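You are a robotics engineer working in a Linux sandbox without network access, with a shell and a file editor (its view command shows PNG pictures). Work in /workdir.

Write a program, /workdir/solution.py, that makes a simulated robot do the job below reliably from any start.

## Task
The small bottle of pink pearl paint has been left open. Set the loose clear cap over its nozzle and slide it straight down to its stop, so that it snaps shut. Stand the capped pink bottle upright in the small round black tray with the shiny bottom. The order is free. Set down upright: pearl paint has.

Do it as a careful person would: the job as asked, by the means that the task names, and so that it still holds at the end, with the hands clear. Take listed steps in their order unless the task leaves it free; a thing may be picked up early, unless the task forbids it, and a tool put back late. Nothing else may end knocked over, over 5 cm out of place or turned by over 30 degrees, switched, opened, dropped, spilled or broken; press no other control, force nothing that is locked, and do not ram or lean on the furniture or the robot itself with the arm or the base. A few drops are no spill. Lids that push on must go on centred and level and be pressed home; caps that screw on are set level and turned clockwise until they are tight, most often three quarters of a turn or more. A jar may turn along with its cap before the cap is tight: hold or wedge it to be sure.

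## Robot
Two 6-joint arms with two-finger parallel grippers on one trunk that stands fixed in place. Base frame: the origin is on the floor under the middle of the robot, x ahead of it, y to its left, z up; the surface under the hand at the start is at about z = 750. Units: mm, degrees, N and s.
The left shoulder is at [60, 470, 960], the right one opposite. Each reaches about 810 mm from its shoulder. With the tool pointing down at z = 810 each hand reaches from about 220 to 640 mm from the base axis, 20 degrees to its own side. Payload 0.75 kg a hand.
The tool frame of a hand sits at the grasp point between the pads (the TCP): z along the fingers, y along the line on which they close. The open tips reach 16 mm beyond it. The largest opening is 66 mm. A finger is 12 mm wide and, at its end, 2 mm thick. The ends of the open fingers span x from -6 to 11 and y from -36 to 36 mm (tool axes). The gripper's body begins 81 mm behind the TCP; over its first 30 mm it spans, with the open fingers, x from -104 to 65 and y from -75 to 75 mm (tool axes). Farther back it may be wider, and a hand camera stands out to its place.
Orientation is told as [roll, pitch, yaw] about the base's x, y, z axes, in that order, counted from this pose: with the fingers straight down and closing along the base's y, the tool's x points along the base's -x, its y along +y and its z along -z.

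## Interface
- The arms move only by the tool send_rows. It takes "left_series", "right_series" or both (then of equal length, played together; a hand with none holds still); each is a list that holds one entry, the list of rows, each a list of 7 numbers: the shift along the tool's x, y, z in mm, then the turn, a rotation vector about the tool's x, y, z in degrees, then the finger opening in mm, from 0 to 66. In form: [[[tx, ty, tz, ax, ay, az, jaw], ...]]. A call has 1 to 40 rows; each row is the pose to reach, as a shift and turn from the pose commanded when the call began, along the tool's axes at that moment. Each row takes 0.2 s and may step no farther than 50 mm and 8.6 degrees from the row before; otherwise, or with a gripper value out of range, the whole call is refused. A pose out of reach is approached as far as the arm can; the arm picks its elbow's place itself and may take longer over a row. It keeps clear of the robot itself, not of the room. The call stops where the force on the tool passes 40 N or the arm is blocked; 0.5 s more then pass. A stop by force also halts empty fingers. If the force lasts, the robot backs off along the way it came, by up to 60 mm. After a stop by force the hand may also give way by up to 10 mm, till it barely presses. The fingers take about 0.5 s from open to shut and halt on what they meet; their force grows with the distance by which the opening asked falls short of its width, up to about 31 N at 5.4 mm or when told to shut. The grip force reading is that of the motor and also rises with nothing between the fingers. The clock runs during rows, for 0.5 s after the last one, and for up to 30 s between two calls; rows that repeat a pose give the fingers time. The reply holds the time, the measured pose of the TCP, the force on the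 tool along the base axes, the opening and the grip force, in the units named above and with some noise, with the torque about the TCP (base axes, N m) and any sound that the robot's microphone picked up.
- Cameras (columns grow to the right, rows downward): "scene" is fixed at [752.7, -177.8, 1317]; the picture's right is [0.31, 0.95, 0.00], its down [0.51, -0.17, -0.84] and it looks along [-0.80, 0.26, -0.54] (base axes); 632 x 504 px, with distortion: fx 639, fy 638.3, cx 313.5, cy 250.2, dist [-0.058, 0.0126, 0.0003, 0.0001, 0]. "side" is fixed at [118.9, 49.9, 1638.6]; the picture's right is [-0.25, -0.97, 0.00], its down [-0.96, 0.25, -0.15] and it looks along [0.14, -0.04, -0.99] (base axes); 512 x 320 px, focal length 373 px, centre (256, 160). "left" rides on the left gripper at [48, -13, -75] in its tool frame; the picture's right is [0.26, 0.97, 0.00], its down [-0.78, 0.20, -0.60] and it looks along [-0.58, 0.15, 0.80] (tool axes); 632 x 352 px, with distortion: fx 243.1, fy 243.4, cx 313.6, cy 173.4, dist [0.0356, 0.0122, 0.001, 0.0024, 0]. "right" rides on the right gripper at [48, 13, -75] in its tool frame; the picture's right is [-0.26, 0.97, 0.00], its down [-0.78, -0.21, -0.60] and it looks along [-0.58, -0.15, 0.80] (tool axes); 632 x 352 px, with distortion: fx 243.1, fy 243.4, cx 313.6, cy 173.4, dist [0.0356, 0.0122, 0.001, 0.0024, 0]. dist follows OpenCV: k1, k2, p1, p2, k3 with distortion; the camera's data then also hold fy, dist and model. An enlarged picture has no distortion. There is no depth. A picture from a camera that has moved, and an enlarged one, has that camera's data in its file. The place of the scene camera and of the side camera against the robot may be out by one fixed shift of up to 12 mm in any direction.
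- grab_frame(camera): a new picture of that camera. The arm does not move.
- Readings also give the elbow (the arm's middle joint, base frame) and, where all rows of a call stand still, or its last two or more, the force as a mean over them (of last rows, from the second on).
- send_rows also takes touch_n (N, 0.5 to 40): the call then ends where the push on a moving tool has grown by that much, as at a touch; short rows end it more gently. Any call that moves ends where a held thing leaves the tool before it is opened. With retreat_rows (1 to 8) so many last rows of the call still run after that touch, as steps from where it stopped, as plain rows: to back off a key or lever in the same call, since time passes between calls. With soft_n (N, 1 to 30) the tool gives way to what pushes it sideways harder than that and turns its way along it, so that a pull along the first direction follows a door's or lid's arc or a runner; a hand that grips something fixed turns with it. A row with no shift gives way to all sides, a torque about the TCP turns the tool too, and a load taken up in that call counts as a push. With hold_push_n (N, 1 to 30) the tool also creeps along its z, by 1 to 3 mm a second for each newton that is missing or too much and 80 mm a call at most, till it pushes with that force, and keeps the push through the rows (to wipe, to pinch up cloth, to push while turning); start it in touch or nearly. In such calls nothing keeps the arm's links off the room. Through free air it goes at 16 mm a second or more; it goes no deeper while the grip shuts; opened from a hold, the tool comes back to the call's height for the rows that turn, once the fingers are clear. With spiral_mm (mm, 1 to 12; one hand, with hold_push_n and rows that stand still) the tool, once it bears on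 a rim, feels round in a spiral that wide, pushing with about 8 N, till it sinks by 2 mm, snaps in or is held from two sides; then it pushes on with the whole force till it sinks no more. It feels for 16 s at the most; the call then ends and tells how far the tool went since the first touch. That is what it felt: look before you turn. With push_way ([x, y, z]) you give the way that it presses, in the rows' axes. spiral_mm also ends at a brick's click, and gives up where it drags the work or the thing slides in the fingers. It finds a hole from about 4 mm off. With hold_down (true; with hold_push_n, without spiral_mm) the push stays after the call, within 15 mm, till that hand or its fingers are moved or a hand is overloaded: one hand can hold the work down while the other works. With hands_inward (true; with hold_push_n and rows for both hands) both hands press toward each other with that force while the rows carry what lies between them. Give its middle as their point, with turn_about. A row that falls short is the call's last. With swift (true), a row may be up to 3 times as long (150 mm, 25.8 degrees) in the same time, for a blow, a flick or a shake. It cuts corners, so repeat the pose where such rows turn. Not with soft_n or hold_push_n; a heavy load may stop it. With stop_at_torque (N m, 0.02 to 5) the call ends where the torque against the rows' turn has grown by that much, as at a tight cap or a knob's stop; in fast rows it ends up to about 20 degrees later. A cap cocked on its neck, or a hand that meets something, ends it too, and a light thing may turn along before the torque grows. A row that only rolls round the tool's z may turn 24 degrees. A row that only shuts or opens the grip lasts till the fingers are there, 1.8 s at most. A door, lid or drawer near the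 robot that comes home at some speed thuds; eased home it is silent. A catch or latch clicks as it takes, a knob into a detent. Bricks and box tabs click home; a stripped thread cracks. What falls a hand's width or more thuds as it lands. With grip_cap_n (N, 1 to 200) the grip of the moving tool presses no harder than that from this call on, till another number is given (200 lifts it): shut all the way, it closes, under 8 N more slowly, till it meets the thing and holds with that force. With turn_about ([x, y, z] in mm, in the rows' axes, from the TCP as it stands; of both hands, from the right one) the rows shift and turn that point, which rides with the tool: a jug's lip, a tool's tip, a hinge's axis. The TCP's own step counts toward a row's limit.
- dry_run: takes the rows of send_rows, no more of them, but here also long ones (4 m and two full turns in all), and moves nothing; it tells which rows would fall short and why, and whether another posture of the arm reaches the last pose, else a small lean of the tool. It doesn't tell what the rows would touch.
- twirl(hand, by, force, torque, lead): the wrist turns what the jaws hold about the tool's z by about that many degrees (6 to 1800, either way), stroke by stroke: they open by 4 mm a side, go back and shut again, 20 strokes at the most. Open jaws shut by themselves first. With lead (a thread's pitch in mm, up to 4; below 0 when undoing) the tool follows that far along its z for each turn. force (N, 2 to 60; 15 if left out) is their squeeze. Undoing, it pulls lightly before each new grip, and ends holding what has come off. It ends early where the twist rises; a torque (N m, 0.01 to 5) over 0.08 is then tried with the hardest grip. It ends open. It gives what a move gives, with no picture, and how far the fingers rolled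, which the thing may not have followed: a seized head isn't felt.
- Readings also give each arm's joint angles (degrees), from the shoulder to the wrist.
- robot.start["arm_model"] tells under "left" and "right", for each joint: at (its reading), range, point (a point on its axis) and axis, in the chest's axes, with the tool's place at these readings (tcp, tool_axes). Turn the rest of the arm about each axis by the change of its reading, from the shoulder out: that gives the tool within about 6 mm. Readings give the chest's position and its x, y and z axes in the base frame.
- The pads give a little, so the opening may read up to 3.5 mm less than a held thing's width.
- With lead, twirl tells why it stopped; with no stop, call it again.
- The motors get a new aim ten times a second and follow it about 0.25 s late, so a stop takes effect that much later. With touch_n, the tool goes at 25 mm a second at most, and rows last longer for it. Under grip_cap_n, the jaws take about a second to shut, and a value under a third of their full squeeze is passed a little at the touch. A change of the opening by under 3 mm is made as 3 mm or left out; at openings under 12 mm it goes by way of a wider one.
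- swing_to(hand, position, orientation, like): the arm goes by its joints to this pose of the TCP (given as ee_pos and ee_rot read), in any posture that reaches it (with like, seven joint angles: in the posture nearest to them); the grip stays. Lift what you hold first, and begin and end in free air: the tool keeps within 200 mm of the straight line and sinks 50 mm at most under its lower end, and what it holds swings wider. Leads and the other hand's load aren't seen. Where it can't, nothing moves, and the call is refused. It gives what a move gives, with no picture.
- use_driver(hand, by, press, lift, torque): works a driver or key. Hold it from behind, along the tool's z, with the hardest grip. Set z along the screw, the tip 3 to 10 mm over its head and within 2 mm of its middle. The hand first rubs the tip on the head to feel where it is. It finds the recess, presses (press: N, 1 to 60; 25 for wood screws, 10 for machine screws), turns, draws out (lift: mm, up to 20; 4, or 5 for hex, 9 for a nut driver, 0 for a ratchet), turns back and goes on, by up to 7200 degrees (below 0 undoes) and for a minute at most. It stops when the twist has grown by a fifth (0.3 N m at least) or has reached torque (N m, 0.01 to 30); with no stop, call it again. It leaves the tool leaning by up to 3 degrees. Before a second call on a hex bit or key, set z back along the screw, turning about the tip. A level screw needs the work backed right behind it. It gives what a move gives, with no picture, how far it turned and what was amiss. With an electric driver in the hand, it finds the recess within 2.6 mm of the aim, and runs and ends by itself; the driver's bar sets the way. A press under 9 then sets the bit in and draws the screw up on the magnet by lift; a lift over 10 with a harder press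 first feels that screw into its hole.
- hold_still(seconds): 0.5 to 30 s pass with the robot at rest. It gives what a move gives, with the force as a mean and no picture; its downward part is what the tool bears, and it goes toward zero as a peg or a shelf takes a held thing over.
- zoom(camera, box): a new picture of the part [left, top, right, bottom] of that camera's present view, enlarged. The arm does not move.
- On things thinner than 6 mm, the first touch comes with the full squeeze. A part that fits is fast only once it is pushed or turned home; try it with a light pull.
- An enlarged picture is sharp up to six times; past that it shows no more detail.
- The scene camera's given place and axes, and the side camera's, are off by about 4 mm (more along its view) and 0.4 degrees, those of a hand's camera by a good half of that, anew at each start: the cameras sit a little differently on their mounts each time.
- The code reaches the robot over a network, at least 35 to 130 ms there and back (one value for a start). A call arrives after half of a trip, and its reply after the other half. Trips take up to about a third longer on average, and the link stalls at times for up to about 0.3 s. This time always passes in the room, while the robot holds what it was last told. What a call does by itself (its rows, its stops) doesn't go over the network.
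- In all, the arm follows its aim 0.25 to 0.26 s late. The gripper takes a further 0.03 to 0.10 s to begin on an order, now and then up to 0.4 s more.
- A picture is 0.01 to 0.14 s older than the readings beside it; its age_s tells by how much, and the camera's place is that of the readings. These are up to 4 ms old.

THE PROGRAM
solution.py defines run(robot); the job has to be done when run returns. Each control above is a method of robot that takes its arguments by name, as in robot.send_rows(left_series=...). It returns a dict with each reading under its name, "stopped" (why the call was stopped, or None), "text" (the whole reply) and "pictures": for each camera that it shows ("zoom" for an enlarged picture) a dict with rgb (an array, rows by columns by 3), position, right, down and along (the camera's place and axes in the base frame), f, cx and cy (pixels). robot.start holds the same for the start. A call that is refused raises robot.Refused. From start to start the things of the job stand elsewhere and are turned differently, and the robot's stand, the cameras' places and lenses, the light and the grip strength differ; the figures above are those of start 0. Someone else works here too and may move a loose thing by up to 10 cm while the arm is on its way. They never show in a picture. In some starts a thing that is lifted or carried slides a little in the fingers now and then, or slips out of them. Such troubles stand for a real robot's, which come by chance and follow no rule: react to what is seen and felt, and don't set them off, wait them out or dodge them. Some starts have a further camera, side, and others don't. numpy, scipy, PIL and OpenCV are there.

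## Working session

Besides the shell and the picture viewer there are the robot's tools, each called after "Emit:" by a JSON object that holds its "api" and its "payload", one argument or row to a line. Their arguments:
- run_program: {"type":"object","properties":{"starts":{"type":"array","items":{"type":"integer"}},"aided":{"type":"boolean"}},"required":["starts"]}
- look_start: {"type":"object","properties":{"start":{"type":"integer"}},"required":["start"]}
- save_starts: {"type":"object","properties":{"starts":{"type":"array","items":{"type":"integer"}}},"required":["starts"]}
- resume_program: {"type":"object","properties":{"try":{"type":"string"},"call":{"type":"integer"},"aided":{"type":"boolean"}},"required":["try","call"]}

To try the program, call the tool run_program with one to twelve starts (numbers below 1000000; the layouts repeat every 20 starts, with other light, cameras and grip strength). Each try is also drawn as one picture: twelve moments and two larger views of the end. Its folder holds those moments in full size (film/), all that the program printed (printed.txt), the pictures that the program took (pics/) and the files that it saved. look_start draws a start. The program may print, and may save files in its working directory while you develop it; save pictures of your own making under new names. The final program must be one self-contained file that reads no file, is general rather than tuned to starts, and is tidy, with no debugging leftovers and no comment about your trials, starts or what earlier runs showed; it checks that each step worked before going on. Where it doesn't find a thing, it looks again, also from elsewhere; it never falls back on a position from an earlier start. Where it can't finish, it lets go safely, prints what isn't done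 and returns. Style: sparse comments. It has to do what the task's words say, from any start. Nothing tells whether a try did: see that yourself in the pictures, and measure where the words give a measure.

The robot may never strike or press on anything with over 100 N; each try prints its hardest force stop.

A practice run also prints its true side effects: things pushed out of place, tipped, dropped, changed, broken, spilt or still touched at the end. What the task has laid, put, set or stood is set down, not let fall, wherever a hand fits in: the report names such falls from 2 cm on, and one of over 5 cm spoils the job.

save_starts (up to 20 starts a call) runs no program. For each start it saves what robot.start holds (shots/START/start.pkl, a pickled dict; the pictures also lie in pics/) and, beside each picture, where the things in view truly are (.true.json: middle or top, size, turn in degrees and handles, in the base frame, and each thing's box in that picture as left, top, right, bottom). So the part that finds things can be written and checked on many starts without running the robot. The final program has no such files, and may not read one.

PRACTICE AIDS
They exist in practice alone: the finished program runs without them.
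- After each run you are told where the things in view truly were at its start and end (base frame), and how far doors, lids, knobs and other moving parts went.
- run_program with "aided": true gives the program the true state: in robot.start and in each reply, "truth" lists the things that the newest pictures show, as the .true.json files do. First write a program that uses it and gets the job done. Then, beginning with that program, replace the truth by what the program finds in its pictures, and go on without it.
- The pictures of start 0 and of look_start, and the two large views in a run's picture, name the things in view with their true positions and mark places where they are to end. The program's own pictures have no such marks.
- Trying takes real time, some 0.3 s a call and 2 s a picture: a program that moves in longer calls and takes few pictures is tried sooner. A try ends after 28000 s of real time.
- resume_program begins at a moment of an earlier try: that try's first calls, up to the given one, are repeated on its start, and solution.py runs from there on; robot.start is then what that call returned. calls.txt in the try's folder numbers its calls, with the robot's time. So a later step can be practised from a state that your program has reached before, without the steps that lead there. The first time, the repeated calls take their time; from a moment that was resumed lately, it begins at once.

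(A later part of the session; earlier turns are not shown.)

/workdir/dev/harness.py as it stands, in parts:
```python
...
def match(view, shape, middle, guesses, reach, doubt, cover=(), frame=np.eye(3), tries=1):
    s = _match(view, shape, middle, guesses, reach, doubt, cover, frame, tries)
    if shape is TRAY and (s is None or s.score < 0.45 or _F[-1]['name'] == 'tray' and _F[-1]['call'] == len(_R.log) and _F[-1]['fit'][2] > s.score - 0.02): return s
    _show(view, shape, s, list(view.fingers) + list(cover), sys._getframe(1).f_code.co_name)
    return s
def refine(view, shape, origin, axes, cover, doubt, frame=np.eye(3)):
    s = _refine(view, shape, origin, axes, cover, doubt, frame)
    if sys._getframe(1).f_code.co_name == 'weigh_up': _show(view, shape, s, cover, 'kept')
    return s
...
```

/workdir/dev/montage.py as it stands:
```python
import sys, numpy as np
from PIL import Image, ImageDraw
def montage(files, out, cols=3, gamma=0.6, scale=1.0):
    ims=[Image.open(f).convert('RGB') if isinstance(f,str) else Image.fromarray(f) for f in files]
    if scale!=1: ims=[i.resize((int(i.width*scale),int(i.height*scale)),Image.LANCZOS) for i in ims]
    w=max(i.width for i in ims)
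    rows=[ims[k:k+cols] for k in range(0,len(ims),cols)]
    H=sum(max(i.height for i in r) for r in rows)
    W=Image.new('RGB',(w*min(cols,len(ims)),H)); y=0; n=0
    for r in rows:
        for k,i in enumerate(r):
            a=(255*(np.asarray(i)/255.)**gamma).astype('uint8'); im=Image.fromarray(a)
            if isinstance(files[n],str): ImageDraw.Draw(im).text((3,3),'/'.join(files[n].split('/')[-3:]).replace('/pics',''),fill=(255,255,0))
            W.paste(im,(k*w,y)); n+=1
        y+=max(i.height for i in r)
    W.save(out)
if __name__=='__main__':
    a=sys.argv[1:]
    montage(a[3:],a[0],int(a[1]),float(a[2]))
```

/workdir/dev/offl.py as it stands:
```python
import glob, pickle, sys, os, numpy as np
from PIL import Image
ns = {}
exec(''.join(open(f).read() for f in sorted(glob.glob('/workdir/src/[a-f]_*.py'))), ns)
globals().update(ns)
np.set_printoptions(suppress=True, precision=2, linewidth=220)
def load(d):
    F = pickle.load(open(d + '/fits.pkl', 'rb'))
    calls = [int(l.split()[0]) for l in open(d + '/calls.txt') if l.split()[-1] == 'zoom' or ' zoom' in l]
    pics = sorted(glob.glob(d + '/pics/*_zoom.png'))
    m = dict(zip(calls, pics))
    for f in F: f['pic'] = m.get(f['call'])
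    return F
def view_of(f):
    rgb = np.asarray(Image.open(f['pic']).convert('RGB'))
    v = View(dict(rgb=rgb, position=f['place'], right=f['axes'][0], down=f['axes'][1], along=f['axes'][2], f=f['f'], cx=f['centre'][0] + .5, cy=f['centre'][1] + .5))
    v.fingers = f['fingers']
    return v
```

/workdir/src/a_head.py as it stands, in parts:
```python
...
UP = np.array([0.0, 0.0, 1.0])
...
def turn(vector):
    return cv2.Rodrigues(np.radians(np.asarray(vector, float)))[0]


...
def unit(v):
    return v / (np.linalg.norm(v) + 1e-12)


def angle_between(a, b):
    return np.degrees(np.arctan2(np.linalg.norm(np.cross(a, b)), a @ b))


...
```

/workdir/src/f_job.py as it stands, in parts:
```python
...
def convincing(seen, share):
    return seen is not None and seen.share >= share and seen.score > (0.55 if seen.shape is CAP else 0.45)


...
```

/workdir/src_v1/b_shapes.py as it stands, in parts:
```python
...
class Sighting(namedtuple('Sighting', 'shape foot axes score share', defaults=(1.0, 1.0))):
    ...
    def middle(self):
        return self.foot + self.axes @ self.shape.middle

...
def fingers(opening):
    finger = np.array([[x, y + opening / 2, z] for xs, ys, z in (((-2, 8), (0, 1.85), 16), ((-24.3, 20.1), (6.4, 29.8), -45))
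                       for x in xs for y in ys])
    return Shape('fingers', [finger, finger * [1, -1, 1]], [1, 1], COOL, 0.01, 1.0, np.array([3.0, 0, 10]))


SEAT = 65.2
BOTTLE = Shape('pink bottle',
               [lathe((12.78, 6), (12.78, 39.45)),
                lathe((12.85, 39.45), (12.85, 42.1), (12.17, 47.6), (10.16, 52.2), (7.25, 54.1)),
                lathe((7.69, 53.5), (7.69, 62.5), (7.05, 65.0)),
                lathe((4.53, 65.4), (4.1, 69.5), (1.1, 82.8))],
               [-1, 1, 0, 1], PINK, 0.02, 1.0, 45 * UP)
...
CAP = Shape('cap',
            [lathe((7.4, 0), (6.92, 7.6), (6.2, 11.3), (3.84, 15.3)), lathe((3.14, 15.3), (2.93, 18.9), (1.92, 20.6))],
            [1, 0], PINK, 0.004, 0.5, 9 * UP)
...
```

```bash
cd /workdir && grep -hE "kept" runs/020_start7*/log.txt | grep bottle | head -50; F=""; for d in runs/020_start7*; do for n in $(grep -E "fit [0-9]+ pink bottle kept" $d/log.txt | awk '{print $4}' | sed -n '1p;$p'); do F="$F $d/fit$(printf %03d $n).jpg"; done; done; python3 - <<EOF
import sys; sys.path.insert(0,'dev')
from montage import montage
montage("$F".split(),'pics/m.png',4,1.0,0.62)
EOF
```

```text
 134.1 99   fit 30 pink bottle kept 0.57 0.90 foot [371.8  25.6 777.2] axis [ 0.1 -0.  57.3]
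 136.6 101   fit 35 pink bottle kept 0.49 0.89 foot [349.   76.9 780.7] axis [ 0.  -0.  57.3]
 139.1 103   fit 40 pink bottle kept 0.46 0.89 foot [326.5 127.6 784.1] axis [-0.2  0.2 57.3]
 137.3 99   fit 31 pink bottle kept 0.41 0.90 foot [267.1   9.5 778.9] axis [-0.3  0.  57.3]
 139.7 101   fit 36 pink bottle kept 0.43 0.89 foot [282.4  54.6 778.9] axis [-0.1 -0.1 57.3]
 142.2 103   fit 41 pink bottle kept 0.43 0.89 foot [298.1  97.6 779.7] axis [-0.2  0.2 57.3]
 144.6 105   fit 46 pink bottle kept 0.46 0.89 foot [314.  141.6 781.7] axis [-0.4  0.2 57.3]
 145.5 101   fit 29 pink bottle kept 0.48 0.87 foot [258.9 -46.5 775.5] axis [ 0.1 -0.2 57.3]
 148.3 103   fit 34 pink bottle kept 0.51 0.86 foot [267.8  21.6 776.1] axis [ 0.  -0.3 57.3]
 151.1 105   fit 39 pink bottle kept 0.49 0.84 foot [278.6  87.  784.1] axis [-0.4  1.5 57.3]
 153.5 108   fit 45 pink bottle kept 0.51 0.82 foot [278.5  86.9 785.4] axis [-0.4  2.3 57.2]
 155.5 110   fit 50 pink bottle kept 0.52 0.83 foot [273.3  80.9 779.4] axis [ 0.  -0.4 57.3]
 132.8 98   fit 30 pink bottle kept 0.44 0.93 foot [382.8 -28.8 775.1] axis [ 0.1 -0.4 57.3]
 135.2 100   fit 35 pink bottle kept 0.48 0.93 foot [361.1  26.  775. ] axis [ 0.3 -0.6 57.3]
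 137.7 102   fit 40 pink bottle kept 0.49 0.93 foot [342.   80.2 778.5] axis [ 0.3 -0.6 57.3]
 140.2 104   fit 45 pink bottle kept 0.49 0.92 foot [323.3 133.9 783.1] axis [-0.1  0.1 57.3]
 142.6 106   fit 50 pink bottle kept 0.49 0.92 foot [304.3 186.7 783.6] axis [-0.3  0.2 57.3]
 144.8 109   fit 56 pink bottle kept 0.49 0.92 foot [304.8 186.5 783.8] axis [-0.4  0.3 57.3]
 146.6 111   fit 61 pink bottle kept 0.49 0.93 foot [327.4 189.  781.3] axis [ 0.   0.2 57.3]
 151.5 115   fit 31 pink bottle kept 0.49 0.93 foot [332.9 -33.4 776.8] axis [ 0.1 -0.2 57.3]
 153.9 117   fit 36 pink bottle kept 0.49 0.92 foot [367.7  13.7 776.5] axis [ 0.4 -0.6 57.3]
 156.3 119   fit 41 pink bottle kept 0.47 0.93 foot [403.3  56.9 777.9] axis [ 0.2 -0.3 57.3]
 158.8 121   fit 46 pink bottle kept 0.54 0.93 foot [437.7 101.9 780.2] axis [-0.2 -0.2 57.3]
 128.7 96   fit 30 pink bottle kept 0.44 0.93 foot [339.6 -43.3 774.1] axis [ 0.1 -0.4 57.3]
 131.0 98   fit 35 pink bottle kept 0.46 0.93 foot [334.7   6.4 775.8] axis [ 0.4 -0.4 57.3]
 133.3 100   fit 40 pink bottle kept 0.47 0.93 foot [331.   54.  777.7] axis [ 0.2  0.1 57.3]
 135.6 102   fit 45 pink bottle kept 0.45 0.93 foot [332.  102.3 782.2] axis [-0.1  0.1 57.3]
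 138.9 110   fit 52 pink bottle kept 0.46 0.93 foot [332.6 102.6 782.2] axis [-0.3  0.1 57.3]
 140.8 112   fit 57 pink bottle kept 0.49 0.92 foot [313.2 115.4 778.3] axis [-0.2  0.4 57.3]
 143.0 115   fit 63 pink bottle kept 0.48 0.92 foot [313.2 115.6 780.1] axis [-0.1  0.4 57.3]
 144.8 117   fit 68 pink bottle kept 0.47 0.92 foot [314.7 103.1 780.4] axis [-0.   0.  57.3]
 159.4 122   fit 37 pink bottle kept 0.56 0.94 foot [379.3 -93.6 771.3] axis [ 0.5 -0.7 57.3]
 162.1 124   fit 42 pink bottle kept 0.49 0.94 foot [366.3 -25.2 770.6] axis [ 0.8 -1.  57.3]
 164.9 126   fit 47 pink bottle kept 0.50 0.94 foot [355.   40.8 776.1] axis [ 0.4 -0.4 57.3]
 167.6 128   fit 52 pink bottle kept 0.53 0.94 foot [346.2 106.  782.3] axis [-0.2  0.1 57.3]
 169.8 131   fit 58 pink bottle kept 0.53 0.94 foot [346.3 106.  782.7] axis [-0.3  0.2 57.3]
 171.6 133   fit 63 pink bottle kept 0.52 0.94 foot [359.4  98.4 781. ] axis [-0.2  0.2 57.3]
  95.3 80   fit 32 pink bottle kept 0.48 0.94 foot [ 372.1 -108.   779.3] axis [ 0.4 -0.  57.3]
  98.1 82   fit 37 pink bottle kept 0.50 0.94 foot [355.1 -49.3 776.6] axis [ 0.4  0.1 57.3]
 100.8 84   fit 42 pink bottle kept 0.50 0.95 foot [338.9  10.5 775.7] axis [ 0.1  0.1 57.3]
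 103.5 86   fit 47 pink bottle kept 0.48 0.88 foot [328.2  71.3 776.8] axis [ 0.2  0.1 57.3]
 105.7 89   fit 53 pink bottle kept 0.49 0.88 foot [327.8  70.8 778.3] axis [ 0.4  0.4 57.3]
 107.7 91   fit 58 pink bottle kept 0.50 0.94 foot [338.3  71.8 778.8] axis [ 0.2  0.2 57.3]
```

View /workdir/pics/m.png

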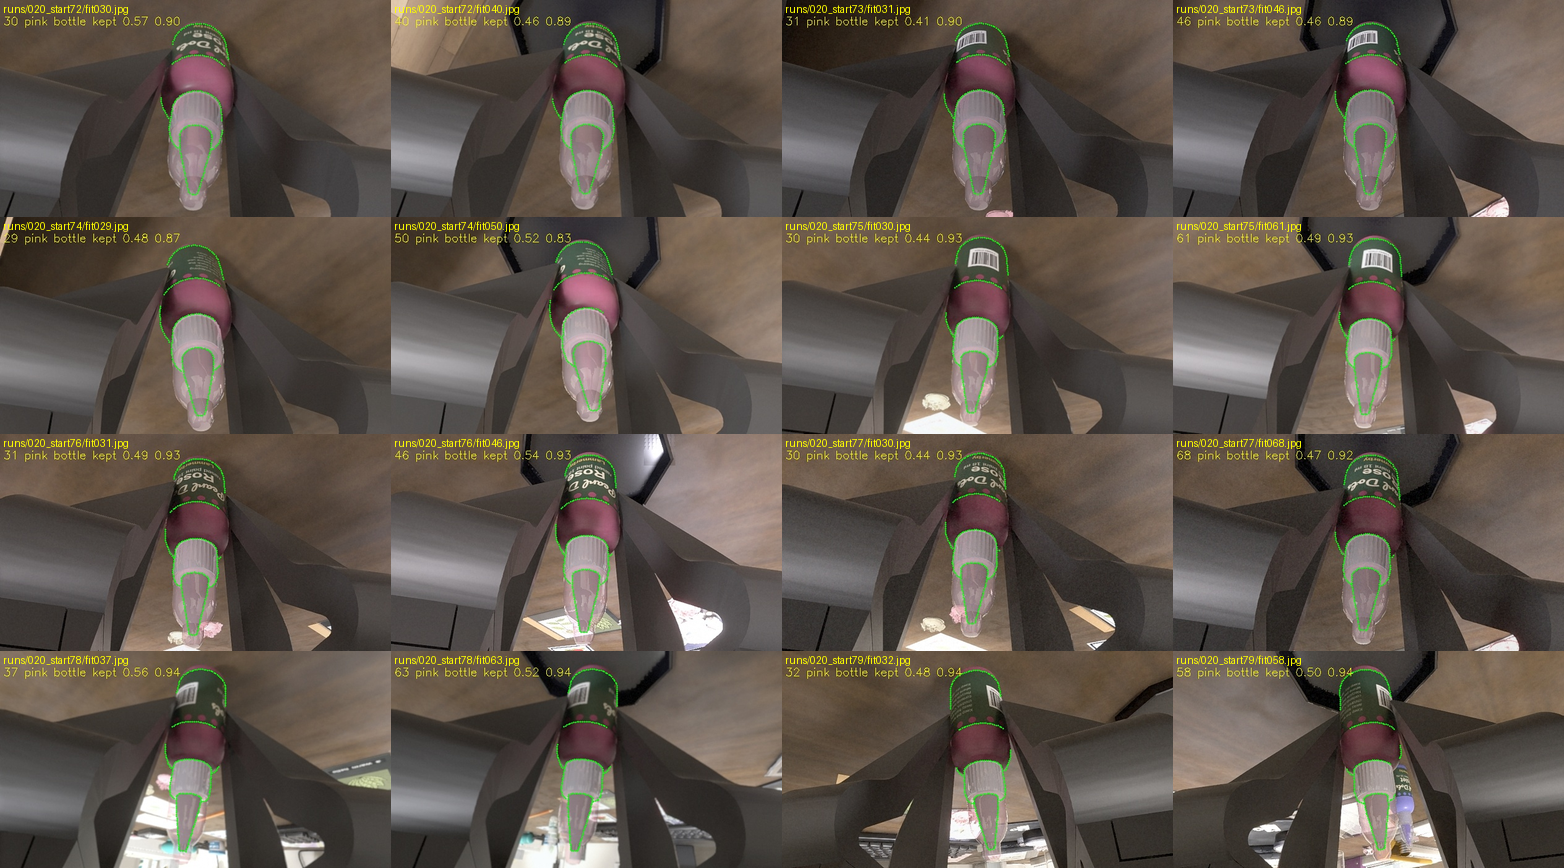

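```bash
cd /workdir && cat > dev/w2.py <<'EOF'
import sys,time; sys.path.insert(0,'/workdir/dev')
from offl import *
V={'old':BOTTLE,
   'nonozzle':BOTTLE._replace(signs=[-1,1,0,0]),
   'capped':BOTTLE._replace(parts=BOTTLE.parts[:3]+[p+SEAT*UP for p in CAP.parts],signs=[-1,1,0,0,0]),
   'collar':BOTTLE._replace(parts=BOTTLE.parts[:3]+[p+SEAT*UP for p in CAP.parts],signs=[-1,1,-1,0,0]),
   'stub':BOTTLE._replace(parts=BOTTLE.parts[:3],signs=[-1,1,0]),}
doubt=[4,1,4,1.5,10,1.5]
res={k:[] for k in V}
rng=np.random.default_rng(0)
for d in sorted(glob.glob('/workdir/runs/020_start7*')):
    F=load(d)
    K=[f for f in F if f['name']=='pink bottle' and f['who']=='kept']
    for f in (K[0],K[-1]):
        b=Sighting(BOTTLE,*f['fit']); v=view_of(f)
        y=unit(v.fingers[0].mean(0)-v.fingers[1].mean(0)); z=unit(v.fingers[0][:4].mean(0)+v.fingers[1][:4].mean(0)-v.fingers[0][4:].mean(0)-v.fingers[1][4:].mean(0))
        R=np.c_[np.cross(y,z),y,z]
        line=d[-2:]+' %d'%f['n']
        for k,S in V.items():
            s=refine(v,S,b.foot,b.axes,f['cover'],doubt,R)
            wrong=[refine(v,S,b.foot+dz*UP,b.axes,f['cover'],doubt,R) for dz in (3,6,10,-4)]
            line+=' | %s %.2f (%.1f) '%(k[:4],s.score,np.linalg.norm(s.foot-b.foot))+' '.join('%.2f/%.0f'%(w.score,np.linalg.norm(w.foot-s.foot)) for w in wrong)
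        print(line)
EOF
python3 dev/w2.py
```

```text
72 30 | old 0.57 (0.0) 0.49/6 0.49/6 0.43/10 0.57/0 | nono 0.75 (0.0) 0.69/6 0.67/7 0.64/10 0.75/0 | capp 0.76 (0.5) 0.76/0 0.76/0 0.61/13 0.76/0 | coll 0.71 (0.5) 0.71/0 0.72/0 0.47/13 0.71/0 | stub 0.75 (0.0) 0.75/0 0.75/0 0.61/14 0.75/0
72 40 | old 0.46 (0.0) 0.44/5 0.46/6 0.38/9 0.46/0 | nono 0.71 (0.0) 0.70/6 0.66/9 0.56/9 0.71/0 | capp 0.72 (0.4) 0.72/0 0.70/2 0.63/12 0.72/0 | coll 0.66 (0.4) 0.66/0 0.68/2 0.50/13 0.66/0 | stub 0.71 (0.1) 0.71/0 0.71/1 0.65/14 0.71/0
73 31 | old 0.41 (0.0) 0.42/6 0.43/6 0.42/12 0.41/0 | nono 0.73 (0.0) 0.70/6 0.70/6 0.41/9 0.73/0 | capp 0.74 (0.4) 0.75/0 0.72/3 0.58/13 0.75/0 | coll 0.71 (0.4) 0.71/0 0.68/3 0.45/14 0.71/0 | stub 0.73 (0.1) 0.73/0 0.73/0 0.58/15 0.73/0
73 46 | old 0.46 (0.0) 0.49/3 0.46/6 0.40/9 0.46/0 | nono 0.77 (0.0) 0.77/0 0.71/6 0.50/8 0.77/0 | capp 0.78 (0.4) 0.78/0 0.77/1 0.61/12 0.78/0 | coll 0.74 (0.4) 0.74/0 0.73/1 0.52/12 0.74/0 | stub 0.77 (0.1) 0.77/0 0.77/0 0.62/15 0.77/0
74 29 | old 0.48 (0.0) 0.42/2 0.42/3 0.33/9 0.48/0 | nono 0.74 (0.0) 0.71/4 0.69/5 0.40/8 0.74/0 | capp 0.75 (0.4) 0.75/0 0.75/0 0.55/13 0.75/0 | coll 0.71 (0.4) 0.71/0 0.71/0 0.54/12 0.71/0 | stub 0.74 (0.1) 0.74/0 0.74/0 0.32/11 0.74/0
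74 50 | old 0.53 (0.7) 0.53/0 0.50/3 0.34/5 0.52/1 | nono 0.75 (0.6) 0.72/4 0.72/4 0.44/7 0.76/1 | capp 0.78 (2.0) 0.78/0 0.75/2 0.50/8 0.78/0 | coll 0.74 (2.0) 0.74/0 0.69/4 0.58/11 0.74/0 | stub 0.77 (2.5) 0.77/0 0.77/0 0.37/11 0.77/0
75 30 | old 0.44 (0.0) 0.44/0 0.44/0 0.29/9 0.44/0 | nono 0.79 (0.0) 0.79/0 0.79/0 0.38/8 0.79/0 | capp 0.80 (0.1) 0.80/0 0.80/0 0.32/7 0.80/0 | coll 0.65 (0.1) 0.64/0 0.64/0 0.10/7 0.65/0 | stub 0.78 (0.1) 0.78/0 0.78/0 0.28/11 0.78/0
75 61 | old 0.49 (0.0) 0.49/0 0.49/0 0.30/10 0.50/0 | nono 0.81 (0.0) 0.81/0 0.64/6 0.40/8 0.81/0 | capp 0.81 (0.6) 0.81/0 0.81/0 0.40/5 0.81/0 | coll 0.64 (0.6) 0.64/0 0.64/0 0.14/6 0.64/0 | stub 0.81 (0.0) 0.81/0 0.80/0 0.33/10 0.81/0
76 31 | old 0.49 (0.0) 0.49/0 0.49/0 0.25/11 0.49/0 | nono 0.80 (0.0) 0.80/0 0.80/0 0.34/9 0.80/0 | capp 0.80 (0.2) 0.80/0 0.80/0 0.25/7 0.80/0 | coll 0.61 (0.2) 0.61/0 0.49/6 0.07/11 0.61/0 | stub 0.80 (0.1) 0.80/0 0.80/0 0.20/10 0.80/0
76 46 | old 0.54 (0.0) 0.54/0 0.48/5 0.31/11 0.54/0 | nono 0.81 (0.0) 0.80/0 0.67/5 0.60/8 0.81/0 | capp 0.81 (0.1) 0.81/0 0.75/6 0.42/8 0.83/1 | coll 0.66 (0.1) 0.66/0 0.65/1 0.11/7 0.68/1 | stub 0.81 (0.4) 0.81/0 0.81/0 0.14/17 0.82/0
77 30 | old 0.44 (0.0) 0.44/0 0.44/0 0.25/8 0.44/0 | nono 0.77 (0.0) 0.77/0 0.77/0 0.30/8 0.77/0 | capp 0.78 (0.6) 0.78/0 0.78/0 0.33/7 0.78/0 | coll 0.60 (0.6) 0.60/0 0.60/0 0.07/8 0.60/0 | stub 0.77 (0.0) 0.77/0 0.77/0 0.26/10 0.77/0
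77 68 | old 0.47 (0.0) 0.47/0 0.47/1 0.31/8 0.47/0 | nono 0.76 (0.0) 0.76/0 0.63/6 0.44/8 0.76/0 | capp 0.78 (0.7) 0.78/0 0.78/0 0.33/6 0.78/0 | coll 0.65 (0.7) 0.65/0 0.65/0 0.13/5 0.65/0 | stub 0.77 (0.0) 0.77/0 0.77/0 0.24/11 0.77/0
78 37 | old 0.56 (0.0) 0.56/0 0.47/4 0.37/19 0.56/0 | nono 0.74 (0.0) 0.74/0 0.56/2 0.33/19 0.74/0 | capp 0.74 (0.2) 0.75/0 0.46/4 0.17/19 0.74/0 | coll 0.57 (0.2) 0.57/0 0.26/4 0.09/13 0.57/0 | stub 0.74 (0.2) 0.74/0 0.74/0 0.28/19 0.74/0
78 63 | old 0.52 (0.0) 0.50/0 0.46/6 0.40/18 0.52/0 | nono 0.75 (0.0) 0.75/0 0.55/5 0.36/18 0.75/0 | capp 0.75 (0.6) 0.75/0 0.58/3 0.15/18 0.75/0 | coll 0.53 (0.6) 0.53/0 0.45/2 -0.00/11 0.54/0 | stub 0.75 (0.5) 0.75/0 0.74/0 0.25/19 0.75/0
79 32 | old 0.48 (0.0) 0.48/0 0.47/1 0.16/10 0.48/0 | nono 0.79 (0.0) 0.78/0 0.35/6 0.05/10 0.79/0 | capp 0.78 (0.9) 0.78/0 0.45/3 0.23/14 0.79/1 | coll 0.62 (0.9) 0.62/0 0.21/5 0.02/12 0.63/1 | stub 0.78 (0.2) 0.78/0 0.78/0 0.04/11 0.78/0
79 58 | old 0.50 (0.0) 0.50/0 0.43/5 0.38/13 0.50/0 | nono 0.82 (0.0) 0.82/0 0.76/5 0.33/13 0.82/0 | capp 0.82 (0.1) 0.82/0 0.47/7 0.18/16 0.82/0 | coll 0.70 (0.1) 0.70/0 0.53/9 0.13/11 0.70/0 | stub 0.82 (0.1) 0.82/0 0.82/0 0.34/14 0.82/0
```

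```bash
cd /workdir && grep -hE "cap kept" runs/020_start7*/log.txt runs/019*/log.txt| awk '{print $7,$8}' | tr '\n' ';'; cat > dev/w3.py <<'EOF'
import sys,time; sys.path.insert(0,'/workdir/dev')
from offl import *
doubt=[4,1,4,1.5,10,1.5]
def reseat(view, seen, R, behind, steady):
    shape = seen.shape._replace(parts=seen.shape.parts[:3])
    best = refine(view, shape, seen.foot, seen.axes, view.fingers + behind, doubt, R)
    if not (steady and best and best.score > 0.7):
        swings = [turn(a * R[:, 1]) @ seen.axes for a in (0, -8, 8, -16, 16, -28, 28)]
        for drop in np.array([0, 0.2, 0.4, 0.6]) * shape.middle[2]:
            slid = match(view, shape, seen.middle - drop * UP, swings, 5, doubt, behind, R, tries=2)
            if convincing(slid, 0.7 * best.share if best else 0.3) and slid.score > (best.score if best else 0) + 0.04:
                best = slid
    return best
for d in sorted(glob.glob('/workdir/runs/020_start7*')):
    F=load(d)
    K=[f for f in F if f['name']=='pink bottle' and f['who']=='kept']
    for f in (K[0],K[-1]):
        b=Sighting(BOTTLE,*f['fit']); v=view_of(f)
        y=unit(v.fingers[0].mean(0)-v.fingers[1].mean(0)); z=unit(v.fingers[0][:4].mean(0)+v.fingers[1][:4].mean(0)-v.fingers[0][4:].mean(0)-v.fingers[1][4:].mean(0))
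        R=np.c_[np.cross(y,z),y,z]
        s=reseat(v,b,R,[],False)
        line=d[-2:]+' %d %.2f (%.1f) |'%(f['n'],s.score,np.linalg.norm(s.foot-b.foot)); t=time.time()
        for dz,a in ((8,0),(12,0),(18,0),(0,8),(0,-8),(6,15),(6,-15),(0,25)):
            piv=b.foot+27*b.axis; T=turn(a*y)
            w=reseat(v,b._replace(foot=piv+T@(b.foot-piv)+dz*UP,axes=T@b.axes),R,[],True)
            line+=' %.2f/%.0f/%.0f'%(w.score,np.linalg.norm(w.foot-s.foot),angle_between(w.axis,s.axis))
        print(line,'%.1fs'%((time.time()-t)/8))
EOF
python3 dev/w3.py
```

```text
0.89 0.83;0.90 0.88;0.92 0.88;0.89 0.86;0.92 0.86;0.90 0.88;0.91 0.88;0.78 0.85;0.90 0.84;0.88 0.85;0.91 0.81;0.90 0.88;72 30 0.75 (0.0) | 0.75/0/0 0.75/0/0 0.75/0/0 0.75/0/0 0.75/0/0 0.75/0/0 0.75/0/0 0.75/0/0 0.2s
72 40 0.71 (0.1) | 0.71/0/0 0.71/0/0 0.71/0/0 0.71/0/0 0.71/0/0 0.71/0/0 0.71/0/0 0.71/0/0 0.1s
73 31 0.73 (0.1) | 0.73/0/0 0.73/0/0 0.73/0/0 0.73/0/0 0.73/0/0 0.73/0/0 0.73/0/0 0.73/0/0 0.1s
73 46 0.77 (0.1) | 0.77/0/0 0.77/0/0 0.77/0/0 0.77/0/0 0.77/0/0 0.77/0/0 0.77/0/0 0.77/0/0 0.2s
74 29 0.74 (0.1) | 0.74/0/0 0.74/0/0 0.74/0/0 0.74/0/0 0.74/0/0 0.74/0/0 0.74/0/0 0.74/0/0 0.1s
74 50 0.77 (2.5) | 0.77/0/0 0.77/0/0 0.77/0/0 0.77/0/0 0.77/0/0 0.77/0/0 0.77/0/0 0.77/0/0 0.1s
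75 30 0.78 (0.1) | 0.78/0/0 0.78/0/0 0.78/0/0 0.78/0/0 0.78/0/0 0.78/0/0 0.78/0/0 0.79/0/0 0.1s
75 61 0.81 (0.0) | 0.79/3/0 0.80/0/0 0.80/0/0 0.81/0/0 0.81/0/0 0.81/0/0 0.80/0/0 0.81/0/0 0.1s
76 31 0.80 (0.1) | 0.80/0/0 0.80/0/0 0.80/0/0 0.80/0/0 0.80/0/0 0.80/0/0 0.80/0/0 0.80/0/0 0.2s
76 46 0.81 (0.4) | 0.72/6/3 0.81/0/0 0.81/0/0 0.81/0/0 0.81/0/0 0.81/0/0 0.81/0/0 0.82/0/0 0.1s
77 30 0.77 (0.0) | 0.77/0/0 0.77/0/0 0.77/0/0 0.77/0/0 0.77/0/0 0.77/0/0 0.77/0/0 0.77/0/0 0.2s
77 68 0.77 (0.0) | 0.76/0/0 0.76/0/0 0.77/0/0 0.77/0/0 0.77/0/0 0.77/0/0 0.76/0/0 0.77/0/0 0.2s
78 37 0.74 (0.2) | 0.74/0/0 0.75/0/0 0.74/0/0 0.74/0/0 0.74/0/0 0.74/0/0 0.74/0/0 0.75/0/0 0.1s
78 63 0.75 (0.5) | 0.75/0/0 0.75/0/0 0.75/0/0 0.75/0/0 0.75/0/0 0.75/0/0 0.75/0/0 0.75/0/0 0.1s
79 32 0.78 (0.2) | 0.78/0/0 0.78/0/0 0.78/0/0 0.78/0/0 0.78/0/0 0.78/0/0 0.78/0/0 0.79/0/0 0.1s
79 58 0.78 (0.1) | 0.78/0/0 0.78/0/0 0.78/0/0 0.78/0/0 0.78/0/0 0.78/0/0 0.78/0/0 0.78/0/0 0.1s
```

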